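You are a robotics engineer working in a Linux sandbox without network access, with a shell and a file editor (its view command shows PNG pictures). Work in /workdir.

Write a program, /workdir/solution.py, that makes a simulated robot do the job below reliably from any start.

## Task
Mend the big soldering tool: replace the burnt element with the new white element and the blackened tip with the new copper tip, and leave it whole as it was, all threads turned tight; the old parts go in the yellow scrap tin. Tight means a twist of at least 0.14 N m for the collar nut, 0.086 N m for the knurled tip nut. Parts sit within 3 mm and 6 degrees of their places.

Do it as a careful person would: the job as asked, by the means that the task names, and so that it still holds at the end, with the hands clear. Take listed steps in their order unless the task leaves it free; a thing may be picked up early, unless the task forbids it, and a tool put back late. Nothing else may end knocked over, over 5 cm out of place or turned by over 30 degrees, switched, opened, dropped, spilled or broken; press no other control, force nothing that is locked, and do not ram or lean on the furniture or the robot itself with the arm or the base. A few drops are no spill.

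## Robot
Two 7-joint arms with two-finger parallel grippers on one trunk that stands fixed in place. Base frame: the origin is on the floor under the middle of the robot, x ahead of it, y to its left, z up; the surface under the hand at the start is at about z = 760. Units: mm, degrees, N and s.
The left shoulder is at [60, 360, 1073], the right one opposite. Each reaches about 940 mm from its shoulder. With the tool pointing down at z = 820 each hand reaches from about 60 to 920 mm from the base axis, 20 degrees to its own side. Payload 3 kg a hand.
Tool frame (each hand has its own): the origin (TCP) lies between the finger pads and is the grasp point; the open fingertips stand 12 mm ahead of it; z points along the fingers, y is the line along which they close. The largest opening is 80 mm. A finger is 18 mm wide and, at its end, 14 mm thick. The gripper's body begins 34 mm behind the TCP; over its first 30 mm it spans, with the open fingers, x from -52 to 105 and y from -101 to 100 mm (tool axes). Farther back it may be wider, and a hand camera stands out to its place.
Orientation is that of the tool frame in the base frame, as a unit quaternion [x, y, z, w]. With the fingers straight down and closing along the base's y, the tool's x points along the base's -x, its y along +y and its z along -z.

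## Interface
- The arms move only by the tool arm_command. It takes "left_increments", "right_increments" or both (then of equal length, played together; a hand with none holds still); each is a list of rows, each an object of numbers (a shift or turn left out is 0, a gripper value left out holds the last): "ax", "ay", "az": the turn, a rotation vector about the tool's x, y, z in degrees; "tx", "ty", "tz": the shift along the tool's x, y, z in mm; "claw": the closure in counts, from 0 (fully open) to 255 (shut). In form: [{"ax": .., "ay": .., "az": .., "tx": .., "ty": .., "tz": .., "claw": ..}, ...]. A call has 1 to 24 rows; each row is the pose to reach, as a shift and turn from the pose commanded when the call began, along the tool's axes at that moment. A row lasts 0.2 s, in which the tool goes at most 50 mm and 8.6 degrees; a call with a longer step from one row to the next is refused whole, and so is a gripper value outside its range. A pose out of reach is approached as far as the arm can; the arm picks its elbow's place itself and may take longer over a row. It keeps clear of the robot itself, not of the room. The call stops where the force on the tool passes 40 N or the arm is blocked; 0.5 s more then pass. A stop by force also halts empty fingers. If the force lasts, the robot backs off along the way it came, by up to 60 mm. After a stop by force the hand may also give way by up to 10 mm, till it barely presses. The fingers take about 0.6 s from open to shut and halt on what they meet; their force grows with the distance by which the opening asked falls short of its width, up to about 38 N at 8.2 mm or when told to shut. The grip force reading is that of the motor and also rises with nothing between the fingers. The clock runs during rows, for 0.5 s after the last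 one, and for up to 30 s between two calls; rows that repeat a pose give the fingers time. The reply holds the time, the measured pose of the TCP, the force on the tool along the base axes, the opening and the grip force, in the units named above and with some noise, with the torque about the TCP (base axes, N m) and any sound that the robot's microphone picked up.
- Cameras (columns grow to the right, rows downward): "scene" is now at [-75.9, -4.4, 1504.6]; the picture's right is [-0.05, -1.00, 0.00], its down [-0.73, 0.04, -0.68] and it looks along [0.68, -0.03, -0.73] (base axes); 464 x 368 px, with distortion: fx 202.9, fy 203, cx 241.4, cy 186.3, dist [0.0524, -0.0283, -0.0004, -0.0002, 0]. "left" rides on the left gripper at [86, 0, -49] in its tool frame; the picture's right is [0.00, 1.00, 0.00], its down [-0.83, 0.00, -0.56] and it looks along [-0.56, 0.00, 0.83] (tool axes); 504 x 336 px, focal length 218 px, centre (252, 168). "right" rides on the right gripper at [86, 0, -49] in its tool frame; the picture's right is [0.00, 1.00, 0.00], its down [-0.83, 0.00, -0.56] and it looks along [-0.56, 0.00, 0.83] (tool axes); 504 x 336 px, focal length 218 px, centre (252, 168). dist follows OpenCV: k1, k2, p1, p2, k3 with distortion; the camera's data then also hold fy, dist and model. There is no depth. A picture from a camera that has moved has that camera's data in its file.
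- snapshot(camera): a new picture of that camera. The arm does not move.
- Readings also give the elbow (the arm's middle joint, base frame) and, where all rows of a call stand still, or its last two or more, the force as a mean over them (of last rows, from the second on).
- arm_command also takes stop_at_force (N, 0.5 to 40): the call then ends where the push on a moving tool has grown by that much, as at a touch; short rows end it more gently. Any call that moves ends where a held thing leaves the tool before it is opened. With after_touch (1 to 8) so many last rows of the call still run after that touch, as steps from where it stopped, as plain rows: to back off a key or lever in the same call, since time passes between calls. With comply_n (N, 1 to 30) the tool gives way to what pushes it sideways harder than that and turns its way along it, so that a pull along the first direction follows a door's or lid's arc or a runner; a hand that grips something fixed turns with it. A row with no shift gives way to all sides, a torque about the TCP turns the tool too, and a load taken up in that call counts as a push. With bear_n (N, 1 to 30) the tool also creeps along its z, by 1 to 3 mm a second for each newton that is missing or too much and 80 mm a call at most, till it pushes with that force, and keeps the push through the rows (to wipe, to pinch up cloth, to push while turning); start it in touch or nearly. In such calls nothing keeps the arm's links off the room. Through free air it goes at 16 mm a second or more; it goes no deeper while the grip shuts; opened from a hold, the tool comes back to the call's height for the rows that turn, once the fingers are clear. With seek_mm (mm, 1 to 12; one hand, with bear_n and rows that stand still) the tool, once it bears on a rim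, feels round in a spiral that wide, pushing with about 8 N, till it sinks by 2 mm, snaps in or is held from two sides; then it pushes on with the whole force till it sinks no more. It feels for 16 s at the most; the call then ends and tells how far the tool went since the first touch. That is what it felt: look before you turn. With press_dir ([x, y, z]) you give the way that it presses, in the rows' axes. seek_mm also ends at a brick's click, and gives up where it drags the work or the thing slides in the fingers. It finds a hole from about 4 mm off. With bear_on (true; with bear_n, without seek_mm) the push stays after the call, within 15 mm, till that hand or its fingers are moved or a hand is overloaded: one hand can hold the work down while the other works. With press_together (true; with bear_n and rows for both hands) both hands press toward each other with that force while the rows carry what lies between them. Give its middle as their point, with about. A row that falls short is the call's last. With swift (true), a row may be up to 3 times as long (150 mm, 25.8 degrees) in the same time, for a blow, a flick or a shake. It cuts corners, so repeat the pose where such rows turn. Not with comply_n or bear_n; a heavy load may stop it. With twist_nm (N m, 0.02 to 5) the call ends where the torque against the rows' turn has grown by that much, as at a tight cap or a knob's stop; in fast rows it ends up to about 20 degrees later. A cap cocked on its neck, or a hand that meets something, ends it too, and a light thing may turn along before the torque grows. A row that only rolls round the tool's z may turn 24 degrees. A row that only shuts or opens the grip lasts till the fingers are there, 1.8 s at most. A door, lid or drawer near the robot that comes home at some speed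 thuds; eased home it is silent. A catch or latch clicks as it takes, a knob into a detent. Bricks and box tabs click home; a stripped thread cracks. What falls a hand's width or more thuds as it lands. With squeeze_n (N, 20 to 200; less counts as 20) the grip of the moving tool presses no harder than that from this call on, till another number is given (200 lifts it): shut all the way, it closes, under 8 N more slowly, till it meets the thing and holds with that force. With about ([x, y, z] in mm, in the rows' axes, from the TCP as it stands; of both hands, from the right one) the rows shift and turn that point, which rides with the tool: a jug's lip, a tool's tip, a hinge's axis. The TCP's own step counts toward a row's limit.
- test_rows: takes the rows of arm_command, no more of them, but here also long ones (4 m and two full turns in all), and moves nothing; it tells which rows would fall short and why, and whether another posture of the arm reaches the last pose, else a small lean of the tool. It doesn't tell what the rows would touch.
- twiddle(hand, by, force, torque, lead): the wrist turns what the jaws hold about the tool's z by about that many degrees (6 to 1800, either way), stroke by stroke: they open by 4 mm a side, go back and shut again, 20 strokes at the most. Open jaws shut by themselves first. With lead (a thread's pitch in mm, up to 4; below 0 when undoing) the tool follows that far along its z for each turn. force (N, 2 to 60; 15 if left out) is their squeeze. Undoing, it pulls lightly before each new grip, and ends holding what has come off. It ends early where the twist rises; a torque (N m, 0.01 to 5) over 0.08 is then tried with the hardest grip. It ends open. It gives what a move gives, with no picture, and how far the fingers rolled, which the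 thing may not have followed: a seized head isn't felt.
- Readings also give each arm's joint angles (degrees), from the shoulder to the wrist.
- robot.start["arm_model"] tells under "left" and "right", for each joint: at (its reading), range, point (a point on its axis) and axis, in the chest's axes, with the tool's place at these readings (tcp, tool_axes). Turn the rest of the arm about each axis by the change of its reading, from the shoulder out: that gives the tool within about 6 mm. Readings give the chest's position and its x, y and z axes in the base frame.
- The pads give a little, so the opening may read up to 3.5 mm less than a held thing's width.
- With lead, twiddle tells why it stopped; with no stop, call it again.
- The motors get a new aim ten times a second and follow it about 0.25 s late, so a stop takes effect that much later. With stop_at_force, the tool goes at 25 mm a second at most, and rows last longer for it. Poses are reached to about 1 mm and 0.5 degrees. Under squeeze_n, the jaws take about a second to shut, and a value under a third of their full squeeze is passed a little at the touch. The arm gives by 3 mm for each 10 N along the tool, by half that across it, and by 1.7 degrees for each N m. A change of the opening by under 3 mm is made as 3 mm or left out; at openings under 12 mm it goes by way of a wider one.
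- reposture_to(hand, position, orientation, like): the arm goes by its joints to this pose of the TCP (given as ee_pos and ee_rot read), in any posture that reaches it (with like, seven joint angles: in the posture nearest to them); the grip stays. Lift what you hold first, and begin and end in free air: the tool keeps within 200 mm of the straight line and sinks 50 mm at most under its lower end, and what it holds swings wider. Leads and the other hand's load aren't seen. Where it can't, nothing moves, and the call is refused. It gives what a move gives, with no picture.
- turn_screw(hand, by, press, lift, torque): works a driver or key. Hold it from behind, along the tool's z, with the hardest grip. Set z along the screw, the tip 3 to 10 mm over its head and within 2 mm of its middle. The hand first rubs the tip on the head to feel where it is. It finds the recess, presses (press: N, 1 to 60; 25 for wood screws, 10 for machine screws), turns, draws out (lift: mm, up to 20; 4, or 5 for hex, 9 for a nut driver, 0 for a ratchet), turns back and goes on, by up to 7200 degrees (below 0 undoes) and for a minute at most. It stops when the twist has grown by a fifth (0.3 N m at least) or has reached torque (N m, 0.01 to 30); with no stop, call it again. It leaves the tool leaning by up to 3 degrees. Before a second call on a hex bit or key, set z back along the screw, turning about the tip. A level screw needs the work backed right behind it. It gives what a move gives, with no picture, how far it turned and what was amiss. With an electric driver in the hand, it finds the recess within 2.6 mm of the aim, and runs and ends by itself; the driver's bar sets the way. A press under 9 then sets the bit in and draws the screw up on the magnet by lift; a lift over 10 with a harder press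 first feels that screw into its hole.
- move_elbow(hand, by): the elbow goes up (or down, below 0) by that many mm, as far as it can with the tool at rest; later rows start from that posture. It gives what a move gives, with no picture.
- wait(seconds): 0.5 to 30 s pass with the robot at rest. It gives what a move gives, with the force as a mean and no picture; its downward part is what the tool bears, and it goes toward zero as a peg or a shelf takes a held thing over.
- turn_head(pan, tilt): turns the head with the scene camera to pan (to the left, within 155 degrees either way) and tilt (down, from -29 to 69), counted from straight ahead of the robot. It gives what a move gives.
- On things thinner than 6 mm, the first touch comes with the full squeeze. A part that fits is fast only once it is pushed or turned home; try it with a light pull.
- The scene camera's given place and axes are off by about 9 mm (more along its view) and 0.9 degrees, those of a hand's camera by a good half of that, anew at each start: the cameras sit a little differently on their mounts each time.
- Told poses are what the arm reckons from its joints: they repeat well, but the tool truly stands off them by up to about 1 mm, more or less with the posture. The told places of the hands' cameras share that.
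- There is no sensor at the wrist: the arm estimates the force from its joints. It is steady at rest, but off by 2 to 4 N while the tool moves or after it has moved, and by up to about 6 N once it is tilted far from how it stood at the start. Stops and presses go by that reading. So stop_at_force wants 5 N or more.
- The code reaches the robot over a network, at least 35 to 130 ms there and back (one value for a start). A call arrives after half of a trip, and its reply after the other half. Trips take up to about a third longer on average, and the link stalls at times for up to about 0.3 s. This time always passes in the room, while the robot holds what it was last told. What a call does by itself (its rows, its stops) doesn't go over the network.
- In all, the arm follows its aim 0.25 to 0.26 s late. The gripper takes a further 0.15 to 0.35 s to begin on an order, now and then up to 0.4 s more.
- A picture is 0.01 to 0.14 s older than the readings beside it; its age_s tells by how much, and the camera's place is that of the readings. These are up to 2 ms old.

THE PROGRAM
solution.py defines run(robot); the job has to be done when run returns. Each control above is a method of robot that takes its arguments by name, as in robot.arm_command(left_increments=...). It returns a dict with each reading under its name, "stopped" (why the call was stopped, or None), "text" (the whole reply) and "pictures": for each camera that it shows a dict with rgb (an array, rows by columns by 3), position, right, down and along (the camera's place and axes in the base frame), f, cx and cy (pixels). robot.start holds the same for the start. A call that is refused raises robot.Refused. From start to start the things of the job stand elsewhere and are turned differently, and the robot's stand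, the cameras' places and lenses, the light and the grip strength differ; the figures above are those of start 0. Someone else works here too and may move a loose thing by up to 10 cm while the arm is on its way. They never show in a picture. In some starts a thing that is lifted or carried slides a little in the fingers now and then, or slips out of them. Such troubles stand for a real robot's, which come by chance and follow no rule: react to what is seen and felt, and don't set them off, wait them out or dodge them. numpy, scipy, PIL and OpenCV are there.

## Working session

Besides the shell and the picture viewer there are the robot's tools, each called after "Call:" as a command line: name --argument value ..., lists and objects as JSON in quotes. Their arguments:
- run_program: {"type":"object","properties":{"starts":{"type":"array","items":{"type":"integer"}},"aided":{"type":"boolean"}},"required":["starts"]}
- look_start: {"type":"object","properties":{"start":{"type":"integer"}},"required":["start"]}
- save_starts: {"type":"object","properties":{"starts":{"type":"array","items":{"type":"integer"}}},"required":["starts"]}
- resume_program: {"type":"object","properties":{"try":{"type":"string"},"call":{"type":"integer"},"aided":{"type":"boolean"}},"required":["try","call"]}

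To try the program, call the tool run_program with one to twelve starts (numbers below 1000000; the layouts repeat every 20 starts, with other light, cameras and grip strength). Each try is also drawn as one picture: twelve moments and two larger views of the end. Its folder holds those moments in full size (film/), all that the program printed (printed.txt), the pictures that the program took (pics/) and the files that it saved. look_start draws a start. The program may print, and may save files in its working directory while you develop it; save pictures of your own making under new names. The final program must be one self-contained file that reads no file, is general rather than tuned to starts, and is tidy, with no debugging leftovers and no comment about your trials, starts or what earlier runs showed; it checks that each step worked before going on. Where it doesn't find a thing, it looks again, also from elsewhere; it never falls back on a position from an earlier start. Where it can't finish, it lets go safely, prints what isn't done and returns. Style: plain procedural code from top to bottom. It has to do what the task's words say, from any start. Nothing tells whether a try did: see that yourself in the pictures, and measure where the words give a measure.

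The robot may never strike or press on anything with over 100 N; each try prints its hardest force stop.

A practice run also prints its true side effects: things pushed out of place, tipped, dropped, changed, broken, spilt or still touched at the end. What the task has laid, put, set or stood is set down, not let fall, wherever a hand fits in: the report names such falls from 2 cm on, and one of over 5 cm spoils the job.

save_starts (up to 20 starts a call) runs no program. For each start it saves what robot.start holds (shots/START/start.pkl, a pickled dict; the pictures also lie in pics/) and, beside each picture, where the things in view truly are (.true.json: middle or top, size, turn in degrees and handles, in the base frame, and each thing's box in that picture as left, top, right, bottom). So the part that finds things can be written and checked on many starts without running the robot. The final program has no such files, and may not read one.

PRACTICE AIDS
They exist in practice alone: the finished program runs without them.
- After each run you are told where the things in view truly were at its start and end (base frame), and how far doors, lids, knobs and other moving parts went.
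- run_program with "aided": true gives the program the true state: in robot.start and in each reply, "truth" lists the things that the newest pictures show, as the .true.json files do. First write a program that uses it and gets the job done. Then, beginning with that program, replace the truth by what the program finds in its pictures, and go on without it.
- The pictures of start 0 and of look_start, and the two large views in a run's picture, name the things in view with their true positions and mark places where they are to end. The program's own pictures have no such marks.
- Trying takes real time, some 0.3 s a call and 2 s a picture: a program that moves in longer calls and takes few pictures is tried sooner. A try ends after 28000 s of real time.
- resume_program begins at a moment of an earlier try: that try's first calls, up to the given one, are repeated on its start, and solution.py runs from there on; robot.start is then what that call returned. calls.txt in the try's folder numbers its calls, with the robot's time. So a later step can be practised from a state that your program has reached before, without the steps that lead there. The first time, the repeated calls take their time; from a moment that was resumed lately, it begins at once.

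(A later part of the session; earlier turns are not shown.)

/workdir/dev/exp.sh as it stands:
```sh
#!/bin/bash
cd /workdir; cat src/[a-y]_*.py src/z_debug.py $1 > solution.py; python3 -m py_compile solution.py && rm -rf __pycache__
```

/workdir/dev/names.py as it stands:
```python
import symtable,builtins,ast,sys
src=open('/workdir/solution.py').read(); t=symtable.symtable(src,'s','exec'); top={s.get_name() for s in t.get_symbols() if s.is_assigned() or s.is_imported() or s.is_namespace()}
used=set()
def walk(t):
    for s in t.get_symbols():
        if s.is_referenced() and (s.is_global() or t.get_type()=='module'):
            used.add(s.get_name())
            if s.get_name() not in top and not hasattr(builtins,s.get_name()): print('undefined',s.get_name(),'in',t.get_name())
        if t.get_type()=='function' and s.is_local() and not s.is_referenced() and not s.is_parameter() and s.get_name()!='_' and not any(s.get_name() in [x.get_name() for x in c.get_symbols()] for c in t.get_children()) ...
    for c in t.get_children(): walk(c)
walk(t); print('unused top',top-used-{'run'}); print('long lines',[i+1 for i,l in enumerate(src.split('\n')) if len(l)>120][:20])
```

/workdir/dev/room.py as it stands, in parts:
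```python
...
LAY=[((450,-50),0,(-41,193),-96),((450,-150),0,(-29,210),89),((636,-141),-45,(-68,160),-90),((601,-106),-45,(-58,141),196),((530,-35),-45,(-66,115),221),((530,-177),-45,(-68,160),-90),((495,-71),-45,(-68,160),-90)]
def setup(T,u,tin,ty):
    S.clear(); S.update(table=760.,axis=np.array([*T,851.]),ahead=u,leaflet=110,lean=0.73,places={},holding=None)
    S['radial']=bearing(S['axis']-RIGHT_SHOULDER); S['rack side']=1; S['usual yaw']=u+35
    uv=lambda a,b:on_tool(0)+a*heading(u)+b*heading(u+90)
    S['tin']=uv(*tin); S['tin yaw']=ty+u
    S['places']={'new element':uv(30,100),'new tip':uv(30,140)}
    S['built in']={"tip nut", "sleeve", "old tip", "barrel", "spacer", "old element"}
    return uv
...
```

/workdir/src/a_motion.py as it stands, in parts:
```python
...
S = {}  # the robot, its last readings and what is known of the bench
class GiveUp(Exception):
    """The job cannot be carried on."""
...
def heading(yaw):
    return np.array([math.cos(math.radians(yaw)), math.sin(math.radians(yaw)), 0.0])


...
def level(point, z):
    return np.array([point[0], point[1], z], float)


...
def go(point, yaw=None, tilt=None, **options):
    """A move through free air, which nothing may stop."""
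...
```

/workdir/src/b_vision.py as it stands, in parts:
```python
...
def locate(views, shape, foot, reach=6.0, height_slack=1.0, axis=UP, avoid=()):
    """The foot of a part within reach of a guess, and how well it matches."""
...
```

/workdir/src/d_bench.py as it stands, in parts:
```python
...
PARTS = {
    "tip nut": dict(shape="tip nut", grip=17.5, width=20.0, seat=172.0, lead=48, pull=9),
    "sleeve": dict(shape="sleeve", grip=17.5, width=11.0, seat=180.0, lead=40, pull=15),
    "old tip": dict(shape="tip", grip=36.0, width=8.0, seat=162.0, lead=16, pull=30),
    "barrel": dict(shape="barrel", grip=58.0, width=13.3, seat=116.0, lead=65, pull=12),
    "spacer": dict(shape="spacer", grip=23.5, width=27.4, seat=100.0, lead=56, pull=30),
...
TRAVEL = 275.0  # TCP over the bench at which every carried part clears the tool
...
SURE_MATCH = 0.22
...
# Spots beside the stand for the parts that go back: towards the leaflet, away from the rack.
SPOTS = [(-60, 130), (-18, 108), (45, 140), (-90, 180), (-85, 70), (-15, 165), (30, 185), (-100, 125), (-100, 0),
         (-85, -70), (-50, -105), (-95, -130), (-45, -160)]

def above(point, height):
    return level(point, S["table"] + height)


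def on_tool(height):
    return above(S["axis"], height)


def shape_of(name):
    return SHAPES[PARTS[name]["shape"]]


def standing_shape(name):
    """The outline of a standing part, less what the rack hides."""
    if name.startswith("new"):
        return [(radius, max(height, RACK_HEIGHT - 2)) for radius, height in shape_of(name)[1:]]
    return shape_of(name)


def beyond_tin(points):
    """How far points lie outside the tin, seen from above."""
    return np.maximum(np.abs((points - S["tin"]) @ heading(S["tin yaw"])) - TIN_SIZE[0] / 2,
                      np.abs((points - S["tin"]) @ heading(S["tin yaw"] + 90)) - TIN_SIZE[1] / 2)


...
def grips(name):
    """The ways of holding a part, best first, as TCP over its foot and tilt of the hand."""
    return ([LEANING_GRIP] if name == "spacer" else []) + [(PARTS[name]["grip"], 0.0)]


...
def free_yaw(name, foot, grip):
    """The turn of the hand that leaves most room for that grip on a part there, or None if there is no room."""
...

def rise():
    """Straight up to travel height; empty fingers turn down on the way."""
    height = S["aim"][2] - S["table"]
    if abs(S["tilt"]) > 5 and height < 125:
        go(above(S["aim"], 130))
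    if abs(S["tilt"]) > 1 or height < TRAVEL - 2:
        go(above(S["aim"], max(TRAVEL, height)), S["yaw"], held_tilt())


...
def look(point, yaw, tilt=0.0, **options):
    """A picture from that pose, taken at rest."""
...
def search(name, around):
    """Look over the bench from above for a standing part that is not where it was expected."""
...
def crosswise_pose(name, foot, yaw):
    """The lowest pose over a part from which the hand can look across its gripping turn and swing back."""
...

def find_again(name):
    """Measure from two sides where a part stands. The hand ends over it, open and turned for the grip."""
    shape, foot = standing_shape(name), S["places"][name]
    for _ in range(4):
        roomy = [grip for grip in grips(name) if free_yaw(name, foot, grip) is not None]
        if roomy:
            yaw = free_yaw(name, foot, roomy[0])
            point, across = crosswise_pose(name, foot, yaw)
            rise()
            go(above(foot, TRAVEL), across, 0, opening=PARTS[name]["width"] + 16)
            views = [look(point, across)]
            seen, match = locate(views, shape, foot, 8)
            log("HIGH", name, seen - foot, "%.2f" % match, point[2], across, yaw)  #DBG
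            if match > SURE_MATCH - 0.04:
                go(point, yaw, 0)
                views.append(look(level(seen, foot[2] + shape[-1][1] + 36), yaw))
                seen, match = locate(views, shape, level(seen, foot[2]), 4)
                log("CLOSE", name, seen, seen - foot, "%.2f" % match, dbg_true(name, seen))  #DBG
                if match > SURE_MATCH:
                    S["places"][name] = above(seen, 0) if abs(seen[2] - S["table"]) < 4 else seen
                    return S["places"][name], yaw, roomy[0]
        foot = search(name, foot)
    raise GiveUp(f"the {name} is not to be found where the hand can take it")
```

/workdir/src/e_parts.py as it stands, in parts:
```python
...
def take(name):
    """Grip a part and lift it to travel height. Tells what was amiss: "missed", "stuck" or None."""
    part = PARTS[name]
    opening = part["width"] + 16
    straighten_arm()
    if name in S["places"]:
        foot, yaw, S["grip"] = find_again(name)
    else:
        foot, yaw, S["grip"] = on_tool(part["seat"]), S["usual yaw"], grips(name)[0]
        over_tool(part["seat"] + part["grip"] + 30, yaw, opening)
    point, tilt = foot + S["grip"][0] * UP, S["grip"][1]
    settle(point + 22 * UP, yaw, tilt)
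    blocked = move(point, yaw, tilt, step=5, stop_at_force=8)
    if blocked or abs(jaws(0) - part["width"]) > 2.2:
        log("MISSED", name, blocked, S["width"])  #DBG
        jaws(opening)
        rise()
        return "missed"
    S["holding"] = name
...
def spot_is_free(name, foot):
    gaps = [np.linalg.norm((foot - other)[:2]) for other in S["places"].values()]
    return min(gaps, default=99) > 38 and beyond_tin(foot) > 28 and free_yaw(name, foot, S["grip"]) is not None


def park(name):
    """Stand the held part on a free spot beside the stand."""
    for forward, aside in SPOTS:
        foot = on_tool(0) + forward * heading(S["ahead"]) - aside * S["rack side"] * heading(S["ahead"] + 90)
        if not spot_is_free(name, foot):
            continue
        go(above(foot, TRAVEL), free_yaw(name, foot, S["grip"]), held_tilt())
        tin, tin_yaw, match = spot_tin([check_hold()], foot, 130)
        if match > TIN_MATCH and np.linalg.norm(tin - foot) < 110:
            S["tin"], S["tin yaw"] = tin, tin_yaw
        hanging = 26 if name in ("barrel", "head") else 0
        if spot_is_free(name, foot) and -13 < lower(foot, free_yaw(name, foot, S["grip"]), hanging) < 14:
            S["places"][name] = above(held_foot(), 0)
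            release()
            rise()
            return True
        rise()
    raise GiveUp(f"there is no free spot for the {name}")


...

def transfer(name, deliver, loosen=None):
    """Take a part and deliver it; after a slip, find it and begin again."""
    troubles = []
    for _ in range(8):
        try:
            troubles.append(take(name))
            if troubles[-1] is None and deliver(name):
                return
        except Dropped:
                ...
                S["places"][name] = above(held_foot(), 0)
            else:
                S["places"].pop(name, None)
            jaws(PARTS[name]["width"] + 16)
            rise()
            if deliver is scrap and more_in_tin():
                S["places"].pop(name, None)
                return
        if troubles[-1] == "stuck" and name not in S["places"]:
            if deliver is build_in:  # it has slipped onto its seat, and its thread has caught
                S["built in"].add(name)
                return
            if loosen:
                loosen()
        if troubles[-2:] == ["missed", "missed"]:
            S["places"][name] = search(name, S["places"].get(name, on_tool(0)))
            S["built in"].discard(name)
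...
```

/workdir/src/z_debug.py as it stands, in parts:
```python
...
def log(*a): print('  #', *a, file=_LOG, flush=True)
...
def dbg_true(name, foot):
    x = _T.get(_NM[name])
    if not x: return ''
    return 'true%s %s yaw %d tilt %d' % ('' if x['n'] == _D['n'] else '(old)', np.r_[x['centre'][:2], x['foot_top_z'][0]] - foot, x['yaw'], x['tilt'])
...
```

View /workdir/pics/edges.png

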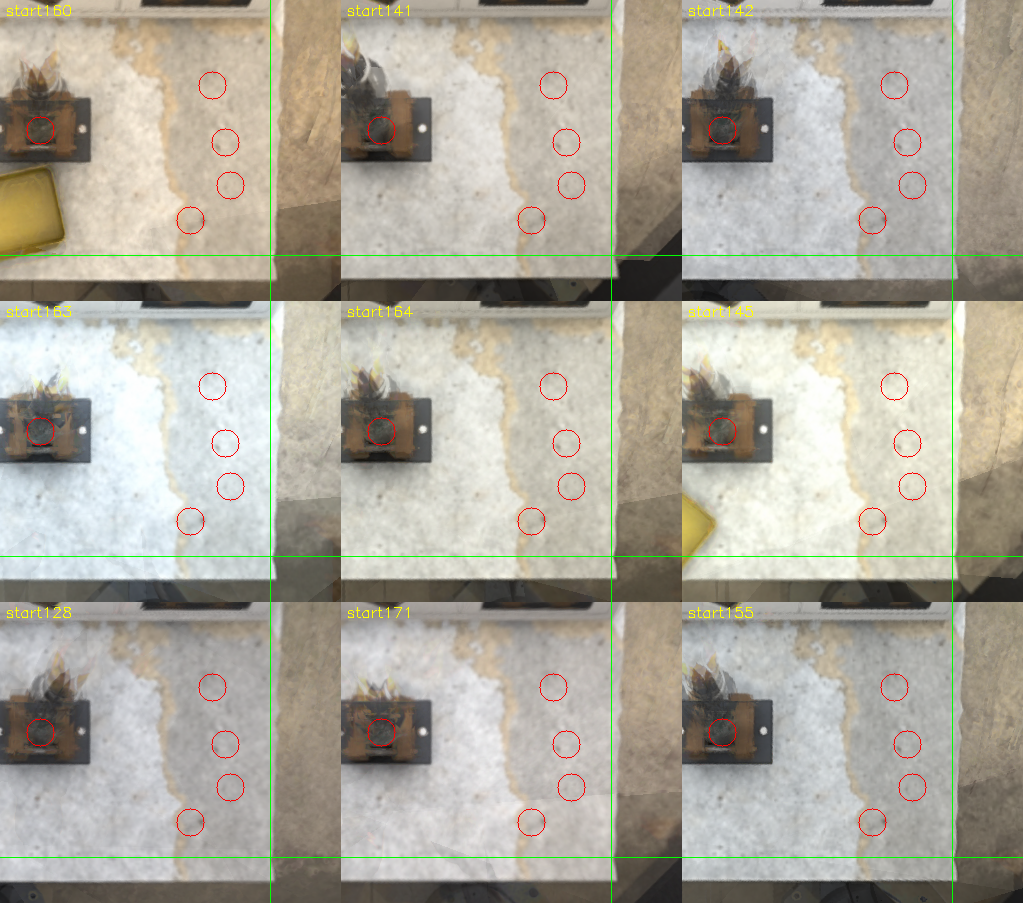

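```bash
cd /workdir; mkdir -p old/src_044; cp src/*.py old/src_044/; python3 - <<'E'
p='src/d_bench.py'; s=open(p).read()
a=s.index('SPOTS = ['); b=s.index('\n\n\ndef above(')
s=s[:a]+'''SPOTS = [(-60, 180), (-15, 180), (45, 170), (-105, 145), (-60, 125), (-15, 115), (45, 115), (-100, 70), (-105, 190),
         (-105, 0), (-85, -70), (-50, -105), (-95, -130), (-45, -160)]
HAND_ROOM = 110.0  # farther off than this, one part leaves room to grip another'''+s[b:]
s=s.replace('''def rise():''','''def roomy_grips(name):
    return [grip for grip in grips(name) if free_yaw(name, S["places"][name], grip) is not None]


def rise():''',1)
a=s.index('def find_again(name):')
s=s[:a]+'''def find_again(name):
    """Measure from two sides where a part stands. Gives the grip for it, or None if it is hemmed in.

    The hand ends over the part, open and turned for that grip.
    """
    shape = standing_shape(name)
    for searches in range(4):
        foot, roomy = S["places"][name], roomy_grips(name)
        if roomy:
            yaw = free_yaw(name, foot, roomy[0])
            point, across = crosswise_pose(name, foot, yaw)
            rise()
            go(above(foot, TRAVEL), across, 0, opening=PARTS[name]["width"] + 16)
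            views = [look(point, across)]
            seen, match = locate(views, shape, foot, 8)
            log("HIGH", name, seen - foot, "%.2f" % match, point[2], across, yaw)  #DBG
            if match > SURE_MATCH - 0.04:
                go(point, yaw, 0)
                views.append(look(level(seen, foot[2] + shape[-1][1] + 36), yaw))
                seen, match = locate(views, shape, level(seen, foot[2]), 4)
                log("CLOSE", name, seen, seen - foot, "%.2f" % match, dbg_true(name, seen))  #DBG
                if match > SURE_MATCH:
                    S["places"][name] = above(seen, 0) if abs(seen[2] - S["table"]) < 4 else seen
                    return roomy[0]
        elif searches:
            return None
        S["places"][name] = search(name, foot)
    raise GiveUp(f"the {name} is not to be seen clearly enough to grip it")
'''
open(p,'w').write(s)
p='src/e_parts.py'; s=open(p).read()
s=s.replace('''Tells what was amiss: "missed", "stuck" or None."""''','''Tells what was amiss: "hemmed in", "missed", "stuck" or None."""''')
s=s.replace('''        foot, yaw, S["grip"] = find_again(name)
''','''        S["grip"] = find_again(name)
        if S["grip"] is None:
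            return "hemmed in"
        foot, yaw = S["places"][name], S["yaw"]
''')
s=s.replace('''def park(name):
    """Stand the held part on a free spot beside the stand."""
''','''def park(name, clear_of=None):
    """Stand the held part on a free spot beside the stand, if need be well clear of another part."""
''')
s=s.replace('''        if not spot_is_free(name, foot):
            continue
''','''        if not spot_is_free(name, foot) or clear_of and np.linalg.norm(foot - S["places"][clear_of]) < HAND_ROOM:
            continue
''')
s=s.replace('''def transfer(name, deliver, loosen=None):''','''def make_room(name):
    """Set aside the tallest of the parts that stand round this one."""
    near = [other for other, foot in S["places"].items() if not other.startswith("new") and roomy_grips(other)
            and np.linalg.norm(foot - S["places"][name]) < HAND_ROOM]
    log("MAKE ROOM", name, near)  #DBG
    if not near:
        raise GiveUp(f"there is no room for the hand round the {name}")
    transfer(max(near, key=lambda other: shape_of(other)[-1][1]), lambda other: park(other, name))


def transfer(name, deliver, loosen=None):''')
s=s.replace('''        if troubles[-1] == "stuck" and name not in S["places"]:''','''        if troubles[-1] == "hemmed in":
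            make_room(name)
        if troubles[-1] == "stuck" and name not in S["places"]:''')
open(p,'w').write(s)
E
cd dev; cat > room6.py <<'E'
from room import *
import collections
def choose(name,clear_of=None):
    for a,b in SPOTS:
        f=uv(a,-b)
        if spot_is_free(name,f) and not (clear_of and np.linalg.norm(f-S['places'][clear_of])<HAND_ROOM): return f,(a,b)
    return None,None
rng=np.random.default_rng(1); C=collections.defaultdict(collections.Counter); bad=collections.defaultdict(list)
LAY.append(((566,-141),-45,(-85,40),103))
for L in LAY:
    uv=setup(*L); S['leaflet']=106.5; sp={}
    for name in ('tip nut','sleeve','old tip','barrel','spacer'):
        S['built in'].discard(name); S['grip']=grips(name)[0]
        if name!='old tip': S['places'][name],sp[name]=choose(name)
    print(L[0],sp,{n:round(free_yaw(n,S['places'][n],grips(n)[0])-S['usual yaw']) for n in ('barrel','spacer')})
    base=dict(S['places']); del base['new element']
    order=['spacer','barrel','new tip','sleeve','tip nut']
    for i,name in enumerate(order):
      if name=='new tip': continue
      for k in range(100):
        S['places']={n:p for n,p in base.items() if n in order[i:]}; S['built in']={'new element',*order[:i]}
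        a,b=np.array(sp[name])+rng.uniform(50,100)*heading(rng.uniform(0,360))[:2]; f=uv(a,-b); r=np.max(shape_of(name),axis=0)[0]
        if a<-148+r or b>235-r or a>106-r-8 or (abs(a)<32+r+5 and b<50+r+5) or beyond_tin(f)<r+5 or any(np.linalg.norm(f-p)<r+shape_of(n)[0][0]+5 for n,p in S['places'].items() if n!=name): continue
        S['places'][name]=f; moves=0; ok=True
        for n in order[i:]:
            while ok and not roomy_grips(n):
                near=[o for o,p in S['places'].items() if not o.startswith('new') and roomy_grips(o) and np.linalg.norm(p-S['places'][n])<HAND_ROOM]
                if not near: ok=False; break
                o=max(near,key=lambda o:shape_of(o)[-1][1]); S['grip']=roomy_grips(o)[0]; del S['places'][o]; S['places'][o],_=choose(o,n); moves+=1
                if S['places'][o] is None or moves>5: ok=False
            if not ok: break
            del S['places'][n]; S['built in'].add(n)
        C[name][moves if ok else 'fail']+=1
        if not ok: bad[name].append((round(a),round(b)))
for n in C: print(n,dict(C[n]),bad[n][:20])
E
python3 room6.py
```

```text
(450, -50) {'tip nut': (-60, 180), 'sleeve': (-15, 180), 'barrel': (45, 170), 'spacer': (-105, 145)} {'barrel': 0, 'spacer': -30}
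(450, -150) {'tip nut': (-60, 180), 'sleeve': (-15, 180), 'barrel': (45, 170), 'spacer': (-105, 145)} {'barrel': 0, 'spacer': -30}
(636, -141) {'tip nut': (-60, 180), 'sleeve': (-15, 180), 'barrel': (45, 170), 'spacer': (-105, 145)} {'barrel': 0, 'spacer': -30}
(601, -106) {'tip nut': (-60, 180), 'sleeve': (-15, 180), 'barrel': (45, 170), 'spacer': (-105, 145)} {'barrel': 0, 'spacer': -30}
(530, -35) {'tip nut': (-60, 180), 'sleeve': (-15, 180), 'barrel': (45, 170), 'spacer': (-105, 145)} {'barrel': 0, 'spacer': -30}
(530, -177) {'tip nut': (-60, 180), 'sleeve': (-15, 180), 'barrel': (45, 170), 'spacer': (-105, 145)} {'barrel': 0, 'spacer': -30}
(495, -71) {'tip nut': (-60, 180), 'sleeve': (-15, 180), 'barrel': (45, 170), 'spacer': (-105, 145)} {'barrel': 0, 'spacer': -30}
(566, -141) {'tip nut': (-60, 180), 'sleeve': (-15, 180), 'barrel': (45, 170), 'spacer': (-105, 145)} {'barrel': 0, 'spacer': -30}
spacer {0: 362, 1: 10} []
barrel {0: 250} []
sleeve {0: 585} []
tip nut {0: 533} []
```

```bash
cd /workdir; cat > dev/movetest.py <<'E'

# ---- practice experiment: stand parts off their spots, and forget where
_rng = np.random.default_rng(int(_time.time() * 1000) % 100000)
_park0, _take0, _SP0, _nominal = park, take, list(SPOTS), {}
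_HOME = {'tip nut': 0, 'sleeve': 1, 'barrel': 2, 'spacer': 3, 'head': 0}
_HARD = {'tip nut': [(-128, 215), (-125, 110), (-20, 90)], 'sleeve': [(78, 210), (-10, 82), (70, 130), (-100, 215)],
         'barrel': [(70, 205), (50, 80), (-40, 205)], 'spacer': [(-128, 212), (-128, 60), (-40, 80)], 'head': [(-122, 208), (-20, 90), (35, 200)]}
def _uv(a, b): return on_tool(0) + a * heading(S['ahead']) - b * heading(S['ahead'] + 90)
def park(name, clear_of=None):
    if clear_of or name in _nominal or name not in _HOME: return _park0(name, clear_of)
    SPOTS[:] = [_HARD[name][i] for i in _rng.permutation(len(_HARD[name]))] + _SP0
    try: _park0(name)
    finally: SPOTS[:] = _SP0
    d = S['places'][name] - S['axis']; log('TESTPARK', name, round(d @ heading(S['ahead'])), round(-d @ heading(S['ahead'] + 90)))
    _nominal[name] = _uv(*_SP0[_HOME[name]])
    if name == 'spacer' and _rng.random() < 0.7:
        d = S['places'][name] - S['axis']; a, b = d @ heading(S['ahead']), -d @ heading(S['ahead'] + 90)
        near = [(a + 45 * math.cos(t), b + 45 * math.sin(t)) for t in _rng.uniform(0, 6.28, 12)]
        SPOTS[:] = [(x, y) for x, y in near if x > -122 and y < 208 and math.hypot(x, y) > 85] + _SP0
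        if _take0('barrel') is None: _park0('barrel')
        SPOTS[:] = _SP0; log('TESTHEM', roomy_grips('spacer'))
    return True
def take(name):
    if _nominal.get(name) is not None and name in S['places'] and 'make_room' not in [_sys._getframe(2).f_code.co_name]:
        if all(np.linalg.norm(_nominal[name] - p) > 30 for n, p in S['places'].items() if n != name): S['places'][name] = _nominal[name]
        _nominal[name] = None
    return _take0(name)
E
dev/exp.sh dev/movetest.py; head -30 dev/mock.py; python3 dev/names.py | tail
```

```text
# kinematic mock: catches crashes only
import sys,runpy,pickle,json,numpy as np,os
from scipy.spatial.transform import Rotation as Rot
s=int(sys.argv[1]) if len(sys.argv)>1 else 3
class R:
    class Refused(Exception): pass
    def __init__(q):
        q.start=pickle.load(open(f'/workdir/shots/{s}/start.pkl','rb'))
        t=json.load(open(f'/workdir/shots/{s}/pics/000_scene.true.json'))['things']
        c=[x for x in t if x['name']=='collar nut'][0]
        for n in ('tip sleeve','blackened tip','ceramic spacer','burnt element','knurled tip nut','steel barrel'): t=[x for x in t if x['name']!=n]+[dict(c,name=n)]
        q.start['truth']=t; q.r=dict(q.start); q.p=np.array(q.r['right_ee_pos']); q.R=Rot.from_quat(q.r['right_ee_rot']); q.n=0
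    def arm_command(q,right_increments=None,left_increments=None,**k):
        q.n+=1
        if right_increments:
            assert 1<=len(right_increments)<=24
            pp=np.zeros(3);pr=Rot.identity()
            for r in right_increments:
                d=np.array([r.get(a,0) for a in('tx','ty','tz')]);v=Rot.from_rotvec([r.get(a,0) for a in('ax','ay','az')],degrees=True)
                st=(pr.inv()*v).as_rotvec(degrees=True)
                assert np.linalg.norm(d-pp)<=50 and (np.linalg.norm(st)<=8.6 or (np.linalg.norm(st[:2])<1e-6 and abs(st[2])<=24)),(r,st)
                pp,pr=d,v
                if 'claw' in r: assert 0<=r['claw']<=255; q.r['right_gripper_width']=max(10,80*(1-r['claw']/255))
            q.p=q.p+q.R.apply(d);q.R=q.R*v
        q.r.update(right_ee_pos=list(q.p),right_ee_rot=list(q.R.as_quat()),stopped=None,text='')
        return dict(q.r)
    def snapshot(q,camera): return dict(pictures={camera:q.start['pictures'][camera]},truth=q.start['truth'],text='',stopped=None)
os.makedirs('/tmp/mock',exist_ok=True);os.chdir('/tmp/mock')
r=R();runpy.run_path('/workdir/solution.py')['run'](r);print('calls',r.n)
unused local shade in prepared
unused local redness in spot_copper
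unused local point in free_yaw
unused local tilt in free_yaw
unused local opening in free_yaw
unused local aside in calibrate_over
unused local a in park
unused local b in park
unused top set()
long lines [729, 1168, 1273, 1282, 1289, 1293, 1297, 1304, 1305, 1307, 1312, 1323, 1330, 1341]
```

Call:
run_program --starts '[180,181,182,183,185,188,191,193]' --aided true

```text
start 180: the program ran to its end; ended at 1699 s after 987 calls; force stops 0; side effects: none; picture: runs/045_start180/film.png
truly, at the start (base frame, mm): steel barrel middle [566.0, -141.0, 907.0], turned -135.0 degrees; vented heat shield middle [566.0, -141.0, 894.0], turned -135.0 degrees; copper tip middle [686.0, -64.0, 790.0], turned 45.0 degrees; tip sleeve middle [566.0, -141.0, 949.0], turned -135.0 degrees; white element middle [658.0, -92.0, 793.0], turned 45.0 degrees; collar nut middle [566.0, -141.0, 867.0], turned -135.0 degrees; knurled tip nut middle [566.0, -141.0, 936.0], turned -135.0 degrees; blackened tip middle [566.0, -141.0, 951.0], turned -135.0 degrees; scrap top [534.0, -53.0, 764.0], turned 58.0 degrees; soldering tool leaflet middle [691.0, -305.0, 888.0], turned -135.0 degrees
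truly, at the end (base frame, mm): steel barrel middle [566.0, -141.0, 907.0], turned 74.0 degrees; vented heat shield middle [566.0, -141.0, 894.0], turned 111.0 degrees; copper tip middle [566.0, -141.0, 951.0], turned -119.0 degrees; tip sleeve middle [566.0, -141.0, 949.0], turned 69.0 degrees; white element middle [566.0, -141.0, 883.0], turned -56.0 degrees; collar nut middle [566.0, -141.0, 867.0], turned -43.0 degrees; knurled tip nut middle [566.0, -141.0, 936.0], turned -137.0 degrees; burnt element middle [524.0, -36.0, 770.0], turned -44.0 degrees; blackened tip middle [546.0, -41.0, 769.0], turned -38.0 degrees; scrap top [534.0, -53.0, 764.0], turned 58.0 degrees; yellow scrap tin middle [534.0, -53.0, 771.0], turned 58.0 degrees; soldering tool leaflet middle [691.0, -305.0, 888.0], turned -135.0 degrees
truly, parts that move: dispenser hot tap lever turns from 0 (shut) to 25 (open) degrees: -0 at the start, -0 to -0 on the way, -0 at the end; dispenser cold tap lever turns from 0 (shut) to 25 (open) degrees: -0 at the start, -0 to -0 on the way, -0 at the end
The soldering tool is mended, with both nuts tight.

start 181: the program ran to its end; ended at 1538 s after 901 calls; force stops 0; side effects: none; picture: runs/045_start181/film.png
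truly, at the start (base frame, mm): steel barrel middle [495.0, -71.0, 907.0], turned -135.0 degrees; vented heat shield middle [495.0, -71.0, 894.0], turned -135.0 degrees; copper tip middle [615.0, 7.0, 790.0], turned 45.0 degrees; tip sleeve middle [495.0, -71.0, 949.0], turned -135.0 degrees; white element middle [587.0, -21.0, 793.0], turned 45.0 degrees; collar nut middle [495.0, -71.0, 867.0], turned -135.0 degrees; knurled tip nut middle [495.0, -71.0, 936.0], turned -135.0 degrees; blackened tip middle [495.0, -71.0, 951.0], turned -135.0 degrees; scrap top [547.0, 71.0, 764.0], turned -7.0 degrees; soldering tool leaflet middle [620.0, -234.0, 888.0], turned -135.0 degrees; dispenser cold tap lever middle [832.0, -19.0, 1021.0], turned to -0.0 degrees (shut 0.0, open 25.0); yellow scrap tin middle [547.0, 71.0, 771.0], turned -7.0 degrees; dispenser hot tap lever middle [909.0, 59.0, 1021.0], turned to -0.0 degrees (shut 0.0, open 25.0)
truly, at the end (base frame, mm): steel barrel middle [495.0, -71.0, 907.0], turned 91.0 degrees; vented heat shield middle [494.0, -71.0, 894.0], turned 101.0 degrees; copper tip middle [496.0, -70.0, 951.0], turned -130.0 degrees; tip sleeve middle [496.0, -70.0, 949.0], turned 45.0 degrees; white element middle [495.0, -71.0, 883.0], turned -130.0 degrees; collar nut middle [495.0, -71.0, 867.0], turned 159.0 degrees; knurled tip nut middle [495.0, -71.0, 936.0], turned -127.0 degrees; burnt element middle [548.0, 62.0, 770.0], turned 76.0 degrees; blackened tip middle [535.0, 80.0, 769.0], turned 61.0 degrees; scrap top [547.0, 71.0, 764.0], turned -7.0 degrees; yellow scrap tin middle [547.0, 71.0, 771.0], turned -7.0 degrees; soldering tool leaflet middle [620.0, -234.0, 888.0], turned -135.0 degrees
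truly, parts that move: dispenser cold tap lever turns from 0 (shut) to 25 (open) degrees: -0 at the start, -0 to -0 on the way, -0 at the end; dispenser hot tap lever turns from 0 (shut) to 25 (open) degrees: -0 at the start, -0 to -0 on the way, -0 at the end
The soldering tool is mended, with both nuts tight.

start 182: the program ran to its end; ended at 970 s after 624 calls; force stops 0; side effects: none; picture: runs/045_start182/film.png
truly, at the start (base frame, mm): steel barrel middle [450.0, -50.0, 907.0], turned -90.0 degrees; vented heat shield middle [450.0, -50.0, 894.0], turned -90.0 degrees; copper tip middle [480.0, 90.0, 790.0], turned 90.0 degrees; white element middle [480.0, 50.0, 793.0], turned 90.0 degrees; collar nut middle [450.0, -50.0, 867.0], turned -90.0 degrees; knurled tip nut middle [450.0, -50.0, 936.0], turned -90.0 degrees; scrap top [409.0, 143.0, 764.0], turned -96.0 degrees; dispenser cold tap lever middle [651.0, 225.0, 1021.0], turned to -0.0 degrees (shut 0.0, open 25.0); dispenser hot tap lever middle [651.0, 335.0, 1021.0], turned to -0.0 degrees (shut 0.0, open 25.0); white water dispenser middle [768.0, 280.0, 1056.0], turned 90.0 degrees; soldering tool leaflet middle [654.0, -77.0, 888.0], turned -90.0 degrees; yellow scrap tin middle [409.0, 143.0, 771.0], turned -96.0 degrees
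truly, at the end (base frame, mm): steel barrel middle [450.0, -50.0, 908.0], turned -72.0 degrees; vented heat shield middle [450.0, -50.0, 895.0], turned -62.0 degrees; copper tip middle [450.0, -49.0, 952.0], turned 105.0 degrees; tip sleeve middle [450.0, -49.0, 950.0], turned 69.0 degrees; white element middle [450.0, -50.0, 884.0], turned 11.0 degrees; collar nut middle [450.0, -50.0, 874.0], turned 172.0 degrees; knurled tip nut middle [323.0, -264.0, 768.0], turned 89.0 degrees; burnt element middle [384.0, 163.0, 770.0], turned -15.0 degrees; blackened tip middle [423.0, 160.0, 769.0], turned 13.0 degrees; scrap top [409.0, 143.0, 764.0], turned -96.0 degrees; dispenser hot tap lever middle [651.0, 335.0, 1021.0], turned to -0.0 degrees (shut 0.0, open 25.0); dispenser cold tap lever middle [651.0, 225.0, 1021.0], turned to -0.0 degrees (shut 0.0, open 25.0); soldering tool leaflet middle [654.0, -77.0, 888.0], turned -90.0 degrees; white water dispenser middle [768.0, 280.0, 1056.0], turned 90.0 degrees
truly, parts that move: dispenser cold tap lever turns from 0 (shut) to 25 (open) degrees: -0 at the start, -0 to -0 on the way, -0 at the end; dispenser hot tap lever turns from 0 (shut) to 25 (open) degrees: -0 at the start, -0 to -0 on the way, -0 at the end
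Stopped because a move was stopped: out of reach. Not done: put back the tip nut; tighten the tip nut; tighten the collar nut; take the hand clear.

start 183: the program ran to its end; ended at 1790 s after 1094 calls; force stops 0; side effects: none; picture: runs/045_start183/film.png
truly, at the start (base frame, mm): steel barrel middle [636.0, -141.0, 907.0], turned -135.0 degrees; vented heat shield middle [636.0, -141.0, 894.0], turned -135.0 degrees; copper tip middle [757.0, -64.0, 790.0], turned 45.0 degrees; tip sleeve middle [636.0, -141.0, 949.0], turned -135.0 degrees; white element middle [728.0, -92.0, 793.0], turned 45.0 degrees; collar nut middle [636.0, -141.0, 867.0], turned -135.0 degrees; knurled tip nut middle [636.0, -141.0, 936.0], turned -135.0 degrees; blackened tip middle [636.0, -141.0, 951.0], turned -135.0 degrees; scrap top [701.0, 20.0, 764.0], turned -135.0 degrees; yellow scrap tin middle [701.0, 20.0, 771.0], turned -135.0 degrees; soldering tool leaflet middle [761.0, -305.0, 888.0], turned -135.0 degrees; dispenser cold tap lever middle [973.0, -89.0, 1021.0], turned to -0.0 degrees (shut 0.0, open 25.0)
truly, at the end (base frame, mm): steel barrel middle [637.0, -141.0, 907.0], turned 114.0 degrees; vented heat shield middle [636.0, -142.0, 894.0], turned 131.0 degrees; copper tip middle [636.0, -142.0, 951.0], turned -95.0 degrees; tip sleeve middle [637.0, -142.0, 949.0], turned -138.0 degrees; white element middle [636.0, -141.0, 883.0], turned 162.0 degrees; collar nut middle [636.0, -141.0, 867.0], turned -112.0 degrees; knurled tip nut middle [637.0, -141.0, 936.0], turned -140.0 degrees; burnt element middle [722.0, 10.0, 770.0], turned 140.0 degrees; blackened tip middle [712.0, 33.0, 769.0], turned 146.0 degrees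; scrap top [701.0, 20.0, 764.0], turned -135.0 degrees; dispenser cold tap lever middle [973.0, -89.0, 1021.0], turned to -0.0 degrees (shut 0.0, open 25.0); yellow scrap tin middle [701.0, 20.0, 771.0], turned -135.0 degrees; soldering tool leaflet middle [761.0, -305.0, 888.0], turned -135.0 degrees
truly, parts that move: dispenser cold tap lever turns from 0 (shut) to 25 (open) degrees: -0 at the start, -0 to -0 on the way, -0 at the end; dispenser hot tap lever turns from 0 (shut) to 25 (open) degrees: -0 at the start, -0 to -0 on the way, -0 at the end
The soldering tool is mended, with both nuts tight.

start 185: the program ran to its end; ended at 751 s after 455 calls; force stops 0; side effects: none; picture: runs/045_start185/film.png
truly, at the start (base frame, mm): steel barrel middle [530.0, -35.0, 907.0], turned -135.0 degrees; vented heat shield middle [530.0, -35.0, 894.0], turned -135.0 degrees; copper tip middle [651.0, 42.0, 790.0], turned 45.0 degrees; tip sleeve middle [530.0, -35.0, 949.0], turned -135.0 degrees; white element middle [622.0, 14.0, 793.0], turned 45.0 degrees; collar nut middle [530.0, -35.0, 867.0], turned -135.0 degrees; knurled tip nut middle [530.0, -35.0, 936.0], turned -135.0 degrees; blackened tip middle [530.0, -35.0, 951.0], turned -135.0 degrees; scrap top [523.0, 73.0, 764.0], turned -174.0 degrees; soldering tool leaflet middle [655.0, -199.0, 888.0], turned -135.0 degrees; black plant pot middle [940.0, -378.0, 1055.0], turned 50.0 degrees; black plant pot middle [940.0, -378.0, 1006.0], turned 50.0 degrees; black plant pot middle [940.0, -378.0, 996.0], turned 110.0 degrees; black plant pot middle [940.0, -378.0, 986.0], turned 80.0 degrees; black plant pot middle [940.0, -378.0, 976.0], turned 50.0 degrees;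 dispenser cold tap lever middle [867.0, 17.0, 1021.0], turned to -0.0 degrees (shut 0.0, open 25.0)
truly, at the end (base frame, mm): ceramic spacer middle [530.0, -35.0, 868.0], turned 82.0 degrees; steel barrel middle [421.0, -24.0, 791.0], turned -120.0 degrees; vented heat shield middle [421.0, -25.0, 778.0], turned -130.0 degrees; copper tip middle [651.0, 42.0, 790.0], turned 45.0 degrees; tip sleeve middle [308.0, -115.0, 769.0], turned -120.0 degrees; white element middle [530.0, -35.0, 883.0], turned -30.0 degrees; collar nut middle [421.0, -24.0, 776.0], turned 143.0 degrees; knurled tip nut middle [365.0, -24.0, 768.0], turned 51.0 degrees; burnt element middle [523.0, 58.0, 770.0], turned -111.0 degrees; blackened tip middle [508.0, 83.0, 769.0], turned 71.0 degrees; scrap top [523.0, 73.0, 764.0], turned -174.0 degrees; soldering tool leaflet middle [655.0, -199.0, 888.0], turned -135.0 degrees; yellow scrap tin middle [523.0, 73.0, 771.0], turned -174.0 degrees
truly, parts that move: dispenser cold tap lever turns from 0 (shut) to 25 (open) degrees: -0 at the start, -0 to -0 on the way, -0 at the end; dispenser hot tap lever turns from 0 (shut) to 25 (open) degrees: -0 at the start, -0 to -0 on the way, -0 at the end
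Stopped because there is no room for the hand round the barrel. Not done: put back barrel, shield and collar; fit the copper tip; put back the sleeve; put back the tip nut; tighten the tip nut; tighten the collar nut; take the hand clear.

start 188: the program ran to its end; ended at 1653 s after 950 calls; force stops 0; side effects: none; picture: runs/045_start188/film.png
truly, at the start (base frame, mm): steel barrel middle [450.0, -150.0, 907.0], turned -90.0 degrees; vented heat shield middle [450.0, -150.0, 894.0], turned -90.0 degrees; copper tip middle [480.0, -10.0, 790.0], turned 90.0 degrees; tip sleeve middle [450.0, -150.0, 949.0], turned -90.0 degrees; white element middle [480.0, -50.0, 793.0], turned 90.0 degrees; collar nut middle [450.0, -150.0, 867.0], turned -90.0 degrees; knurled tip nut middle [450.0, -150.0, 936.0], turned -90.0 degrees; blackened tip middle [450.0, -150.0, 951.0], turned -90.0 degrees; scrap top [421.0, 60.0, 764.0], turned 89.0 degrees; dispenser cold tap lever middle [651.0, 125.0, 1021.0], turned to -0.0 degrees (shut 0.0, open 25.0); dispenser hot tap lever middle [651.0, 235.0, 1021.0], turned to -0.0 degrees (shut 0.0, open 25.0); white water dispenser middle [768.0, 180.0, 1056.0], turned 90.0 degrees; soldering tool leaflet middle [654.0, -177.0, 888.0], turned -90.0 degrees
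truly, at the end (base frame, mm): vented heat shield middle [450.0, -150.0, 894.0], turned 142.0 degrees; copper tip middle [450.0, -151.0, 951.0], turned -117.0 degrees; tip sleeve middle [450.0, -150.0, 949.0], turned 65.0 degrees; white element middle [450.0, -150.0, 883.0], turned -5.0 degrees; collar nut middle [450.0, -150.0, 867.0], turned -167.0 degrees; knurled tip nut middle [450.0, -150.0, 936.0], turned -99.0 degrees; burnt element middle [445.0, 56.0, 770.0], turned -179.0 degrees; blackened tip middle [423.0, 76.0, 769.0], turned -4.0 degrees; scrap top [421.0, 60.0, 764.0], turned 89.0 degrees; dispenser hot tap lever middle [651.0, 235.0, 1021.0], turned to -0.0 degrees (shut 0.0, open 25.0); dispenser cold tap lever middle [651.0, 125.0, 1021.0], turned to -0.0 degrees (shut 0.0, open 25.0); soldering tool leaflet middle [654.0, -177.0, 888.0], turned -90.0 degrees; yellow scrap tin middle [421.0, 60.0, 771.0], turned 89.0 degrees
truly, parts that move: dispenser cold tap lever turns from 0 (shut) to 25 (open) degrees: -0 at the start, -0 to -0 on the way, -0 at the end; dispenser hot tap lever turns from 0 (shut) to 25 (open) degrees: -0 at the start, -0 to -0 on the way, -0 at the end
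The soldering tool is mended, with both nuts tight.

start 191: the program ran to its end; ended at 1571 s after 937 calls; force stops 0; side effects: none; picture: runs/045_start191/film.png
truly, at the start (base frame, mm): steel barrel middle [530.0, -177.0, 907.0], turned -135.0 degrees; vented heat shield middle [530.0, -177.0, 894.0], turned -135.0 degrees; copper tip middle [651.0, -99.0, 790.0], turned 45.0 degrees; tip sleeve middle [530.0, -177.0, 949.0], turned -135.0 degrees; white element middle [622.0, -127.0, 793.0], turned 45.0 degrees; collar nut middle [530.0, -177.0, 867.0], turned -135.0 degrees; knurled tip nut middle [530.0, -177.0, 936.0], turned -135.0 degrees; blackened tip middle [530.0, -177.0, 951.0], turned -135.0 degrees; scrap top [572.0, -38.0, 764.0], turned -33.0 degrees; soldering tool leaflet middle [655.0, -340.0, 888.0], turned -135.0 degrees; dispenser cold tap lever middle [867.0, -125.0, 1021.0], turned to -0.0 degrees (shut 0.0, open 25.0); dispenser hot tap lever middle [945.0, -47.0, 1021.0], turned to -0.0 degrees (shut 0.0, open 25.0); yellow scrap tin middle [572.0, -38.0, 771.0], turned -33.0 degrees
truly, at the end (base frame, mm): vented heat shield middle [530.0, -177.0, 894.0], turned 108.0 degrees; copper tip middle [530.0, -176.0, 951.0], turned -96.0 degrees; tip sleeve middle [530.0, -176.0, 949.0], turned 92.0 degrees; white element middle [530.0, -177.0, 883.0], turned -34.0 degrees; collar nut middle [530.0, -177.0, 867.0], turned -167.0 degrees; knurled tip nut middle [530.0, -176.0, 936.0], turned -140.0 degrees; burnt element middle [573.0, -13.0, 770.0], turned -127.0 degrees; blackened tip middle [558.0, -34.0, 769.0], turned 57.0 degrees; scrap top [572.0, -37.0, 764.0], turned -33.0 degrees; yellow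 scrap tin middle [572.0, -37.0, 771.0], turned -33.0 degrees; dispenser cold tap lever middle [867.0, -125.0, 1021.0], turned to -0.0 degrees (shut 0.0, open 25.0); soldering tool leaflet middle [655.0, -340.0, 888.0], turned -135.0 degrees
truly, parts that move: dispenser cold tap lever turns from 0 (shut) to 25 (open) degrees: -0 at the start, -0 to -0 on the way, -0 at the end; dispenser hot tap lever turns from 0 (shut) to 25 (open) degrees: -0 at the start, -0 to -0 on the way, -0 at the end
The soldering tool is mended, with both nuts tight.

start 193: the program ran to its end; ended at 1600 s after 975 calls; force stops 0; side effects: none; picture: runs/045_start193/film.png
truly, at the start (base frame, mm): steel barrel middle [566.0, -71.0, 907.0], turned -135.0 degrees; vented heat shield middle [566.0, -71.0, 894.0], turned -135.0 degrees; copper tip middle [686.0, 7.0, 790.0], turned 45.0 degrees; tip sleeve middle [566.0, -71.0, 949.0], turned -135.0 degrees; white element middle [658.0, -21.0, 793.0], turned 45.0 degrees; collar nut middle [566.0, -71.0, 867.0], turned -135.0 degrees; knurled tip nut middle [566.0, -71.0, 936.0], turned -135.0 degrees; blackened tip middle [566.0, -71.0, 951.0], turned -135.0 degrees; scrap top [631.0, 90.0, 764.0], turned -135.0 degrees; soldering tool leaflet middle [691.0, -234.0, 888.0], turned -135.0 degrees; black plant pot middle [976.0, -413.0, 996.0], turned 110.0 degrees; black plant pot middle [976.0, -413.0, 986.0], turned 80.0 degrees; black plant pot middle [976.0, -413.0, 976.0], turned 50.0 degrees; black plant pot middle [976.0, -413.0, 966.0], turned 110.0 degrees; dispenser cold tap lever middle [902.0, -19.0, 1021.0], turned to -0.0 degrees (shut 0.0, open 25.0); black plant pot middle [976.0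, -413.0, 956.0], turned 80.0 degrees
truly, at the end (base frame, mm): steel barrel middle [566.0, -71.0, 907.0], turned 60.0 degrees; vented heat shield middle [566.0, -71.0, 894.0], turned 82.0 degrees; copper tip middle [566.0, -70.0, 951.0], turned -129.0 degrees; tip sleeve middle [566.0, -71.0, 949.0], turned 81.0 degrees; white element middle [566.0, -71.0, 883.0], turned -64.0 degrees; collar nut middle [566.0, -71.0, 867.0], turned 107.0 degrees; knurled tip nut middle [566.0, -71.0, 936.0], turned -128.0 degrees; burnt element middle [625.0, 122.0, 770.0], turned 151.0 degrees; blackened tip middle [646.0, 102.0, 769.0], turned -42.0 degrees; scrap top [631.0, 90.0, 764.0], turned -135.0 degrees; soldering tool leaflet middle [691.0, -234.0, 888.0], turned -135.0 degrees; yellow scrap tin middle [631.0, 90.0, 771.0], turned -135.0 degrees; dispenser cold tap lever middle [902.0, -19.0, 1021.0], turned to -0.0 degrees (shut 0.0, open 25.0)
truly, parts that move: dispenser cold tap lever turns from 0 (shut) to 25 (open) degrees: -0 at the start, -0 to -0 on the way, -0 at the end; dispenser hot tap lever turns from 0 (shut) to 25 (open) degrees: -0 at the start, -0 to -0 on the way, -0 at the end
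The soldering tool is mended, with both nuts tight.
```

```bash
cd /workdir; for s in 180 181 182 183 185 188 191 193; do echo == $s; grep "TEST\|MAKE ROOM\|GIVEUP\|MISSED\|DROPPED\|STUCK\|CAUGHT\|leant\|out of reach" runs/045_start$s/log.txt | cut -c4-90 | tr '\n' ';' | cut -c1-900; echo; done; tail -22 runs/045_start182/log.txt | cut -c1-230
```

```text
== 180
 TESTPARK tip nut -128 215; TESTPARK sleeve -9 82; TESTPARK barrel 70 205; TESTPARK spacer -128 60; TESTPARK head 35 199; STUCK head [-0.6  0.1  6.7];

== 181
 TESTPARK tip nut -124 110; TESTPARK sleeve 70 130; TESTPARK barrel 50 79; TESTPARK spacer -128 212; TESTPARK head -21 90;

== 182
 TESTPARK tip nut -128 215; TESTPARK sleeve -11 82; TESTPARK barrel -39 205; TESTPARK spacer -129 60; CAUGHT new element 7.9; CAUGHT new element 7.8; CAUGHT new element 8.8; CAUGHT new element 8.9; CAUGHT spacer 11.8; CAUGHT new tip 3.6; CAUGHT new tip 3.6; CAUGHT new tip 3.9; CAUGHT new tip 3.6; CAUGHT new tip 3.6; CAUGHT new tip 3.7; CAUGHT new tip 3.6; CAUGHT new tip 3.5; CAUGHT new tip 3.6;  | right hand out of reach, approached as far as the arm can: row 2 (row 2: the arm wo; GIVEUP a move was stopped: out of reach;

== 183
 TESTPARK tip nut -127 215; TESTPARK sleeve -10 81; TESTPARK barrel -40 205; TESTPARK spacer -128 60; TESTHEM []; MAKE ROOM spacer ['barrel']; TESTPARK head -21 89;

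== 185
 TESTPARK tip nut -125 110; TESTPARK sleeve -100 215; TESTPARK barrel -40 204; TESTPARK spacer -128 60; TESTHEM [(19.5, -36.0)]; CAUGHT new element 8.7; MAKE ROOM barrel []; GIVEUP there is no room for the hand round the barrel;

== 188
 TESTPARK tip nut -128 215; TESTPARK sleeve 77 210; TESTPARK barrel -40 204; TESTPARK spacer -128 60; CAUGHT spacer 15.1; TESTPARK head 35 199;

== 191
 TESTPARK tip nut -127 215; TESTPARK sleeve 79 210; TESTPARK barrel -40 205; TESTPARK spacer -128 60; MISSED tip nut None 0.0; CAUGHT tip nut 11.3; TESTPARK head 35 200;

== 193
 TESTPARK tip nut -124 110; TESTPARK sleeve -10 82; TESTPARK barrel -40 206; TESTPARK spacer -128 212; TESTHEM []; DROPPED new element [656.2 -21.6 852.4] true [  0.8   0.6 -92.4] yaw 25 tilt 1; MAKE ROOM spacer ['barrel']; CAUGHT tip nut 11.2; CAUGHT tip nut 10.3; TESTPARK head -20 90;

605 look<find_again<take p 390.8,-229.3,872.3 y125 t0 e 0.7,-0.4,1.3 er 0,0.3,0.3 F 0.3,0.9,0.3 M -0.12,-0.07,0.12 w 36.0 g 0.0 J 50,-9,-32,164,-12,24,-96
606 snap right look<find_again<take
  # HIGH tip nut [ 4.2 -4.4  0.1] 0.02 870.9699705028288 125.05658900096736 35.05658900096737
607 rise<search<find_again p 391.1,-229.4,1035.2 y125 t0 e 1,-0.5,1.2 er -0.1,0.1,0.3 F -0.2,1,-1.9 M -0.29,-0.02,0.09 w 36.0 g 0.0 J 47,-35,-25,155,-16,59,-90
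608 look<search<find_again p 391.5,-229.3,1035 y-21 t0 e 1.4,-0.4,1 er -0.1,0.2,-0 F 2,-0.2,-0.6 M 0.09,0.2,0.14 w 36.0 g 0.1 J 18,-32,4,155,2,57,41
609 look<search<find_again p 391.4,-229.1,1035.1 y-21 t0 e 1.3,-0.2,1.1 er -0.1,0.2,0.2 F 2.1,0,-1 M 0.08,0.21,0.15 w 36.0 g 0.1 J 18,-32,4,155,2,57,41
610 snap right look<search<find_again
611 look<search<find_again p 391.4,-229.3,1035 y69 t0 e 1.3,-0.4,1 er -0.3,-0.1,0 F 1.9,0.7,0.8 M -0.14,0.04,0.21 w 36.0 g 0.0 J 36,-33,-14,155,-9,57,-40
612 snap right look<search<find_again
613 look<search<find_again p 391.1,-229.2,1034.5 y159 t0 e 1,-0.3,0.5 er -0.2,0,0.2 F -0.4,-0.6,0.7 M 0.03,-0.06,0.12 w 36.0 g 0.1 J 54,-37,-31,155,-21,60,-120
614 snap right look<search<find_again
  # SEARCH tip nut [ 322.5 -263.3  759.5] 0.48
615 find_again<take<take p 323.1,-263.4,1035.3 y125 t0 e 0.6,-0.1,1.3 er -0.2,-0,0.2 F 1.2,-0.3,-1.2 M 0.05,0.06,0.23 w 36.0 g 0.0 J 40,-52,-20,166,-18,66,-90
616 look<find_again<take p 322.9,-263.8,872.1 y125 t0 e 0.4,-0.5,1.1 er -0.1,0.1,0.3 F 1.2,-0.7,-0.1 M 0,0.12,0.11 w 36.0 g 0.0 J 64,-33,-61,174,-53,36,-70
617 snap right look<find_again<take
  # HIGH tip nut [-0.4  0.6 -0.1] 0.43 870.9699705028288 125.05658900096736 35.05658900096737
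618 find_again<take<take p 323,-264.4,872.1 y35 t0 e 0.5,-1.1,1.1 er -0.1,-0,0.1 F 1,-0.4,-0.7 M -0.03,0.15,0.17 w 36.0 g 0.0 J 64,-32,-60,174,-53,36,19
619 look<find_again<take p 322.3,-263.3,825.9 y35 t0 e 0.2,-0.6,13.4 er -0.2,0.3,0.2 F -0.1,1.1,-0.5 M -0.16,0,0.05 w 36.0 g 0.0 J 74,-12,-69,174,-47,16,16
     | right hand out of reach, approached as far as the arm can: row 2 (row 2: the arm would meet the robot's body; 
  # GIVEUP a move was stopped: out of reach
620 jaws<release<let_go p 322.4,-263.7,826 y35 t-0 e 0.1,-0.4,0.1 er 0,0,0 F 0,1.7,-0.6 M -0.22,-0.01,0.04 w 52.1 g 0.0 J 74,-12,-69,174,-47,16,16
621 rise<let_go<run p 321.7,-264,1034.1 y35 t0 e -0.6,-0.7,0.1 er -0.1,-0.1,-0 F 0.4,0.2,-0.7 M -0.09,-0.03,0.08 w 52.1 g 0.1 J 61,-62,-38,164,-35,74,15
```

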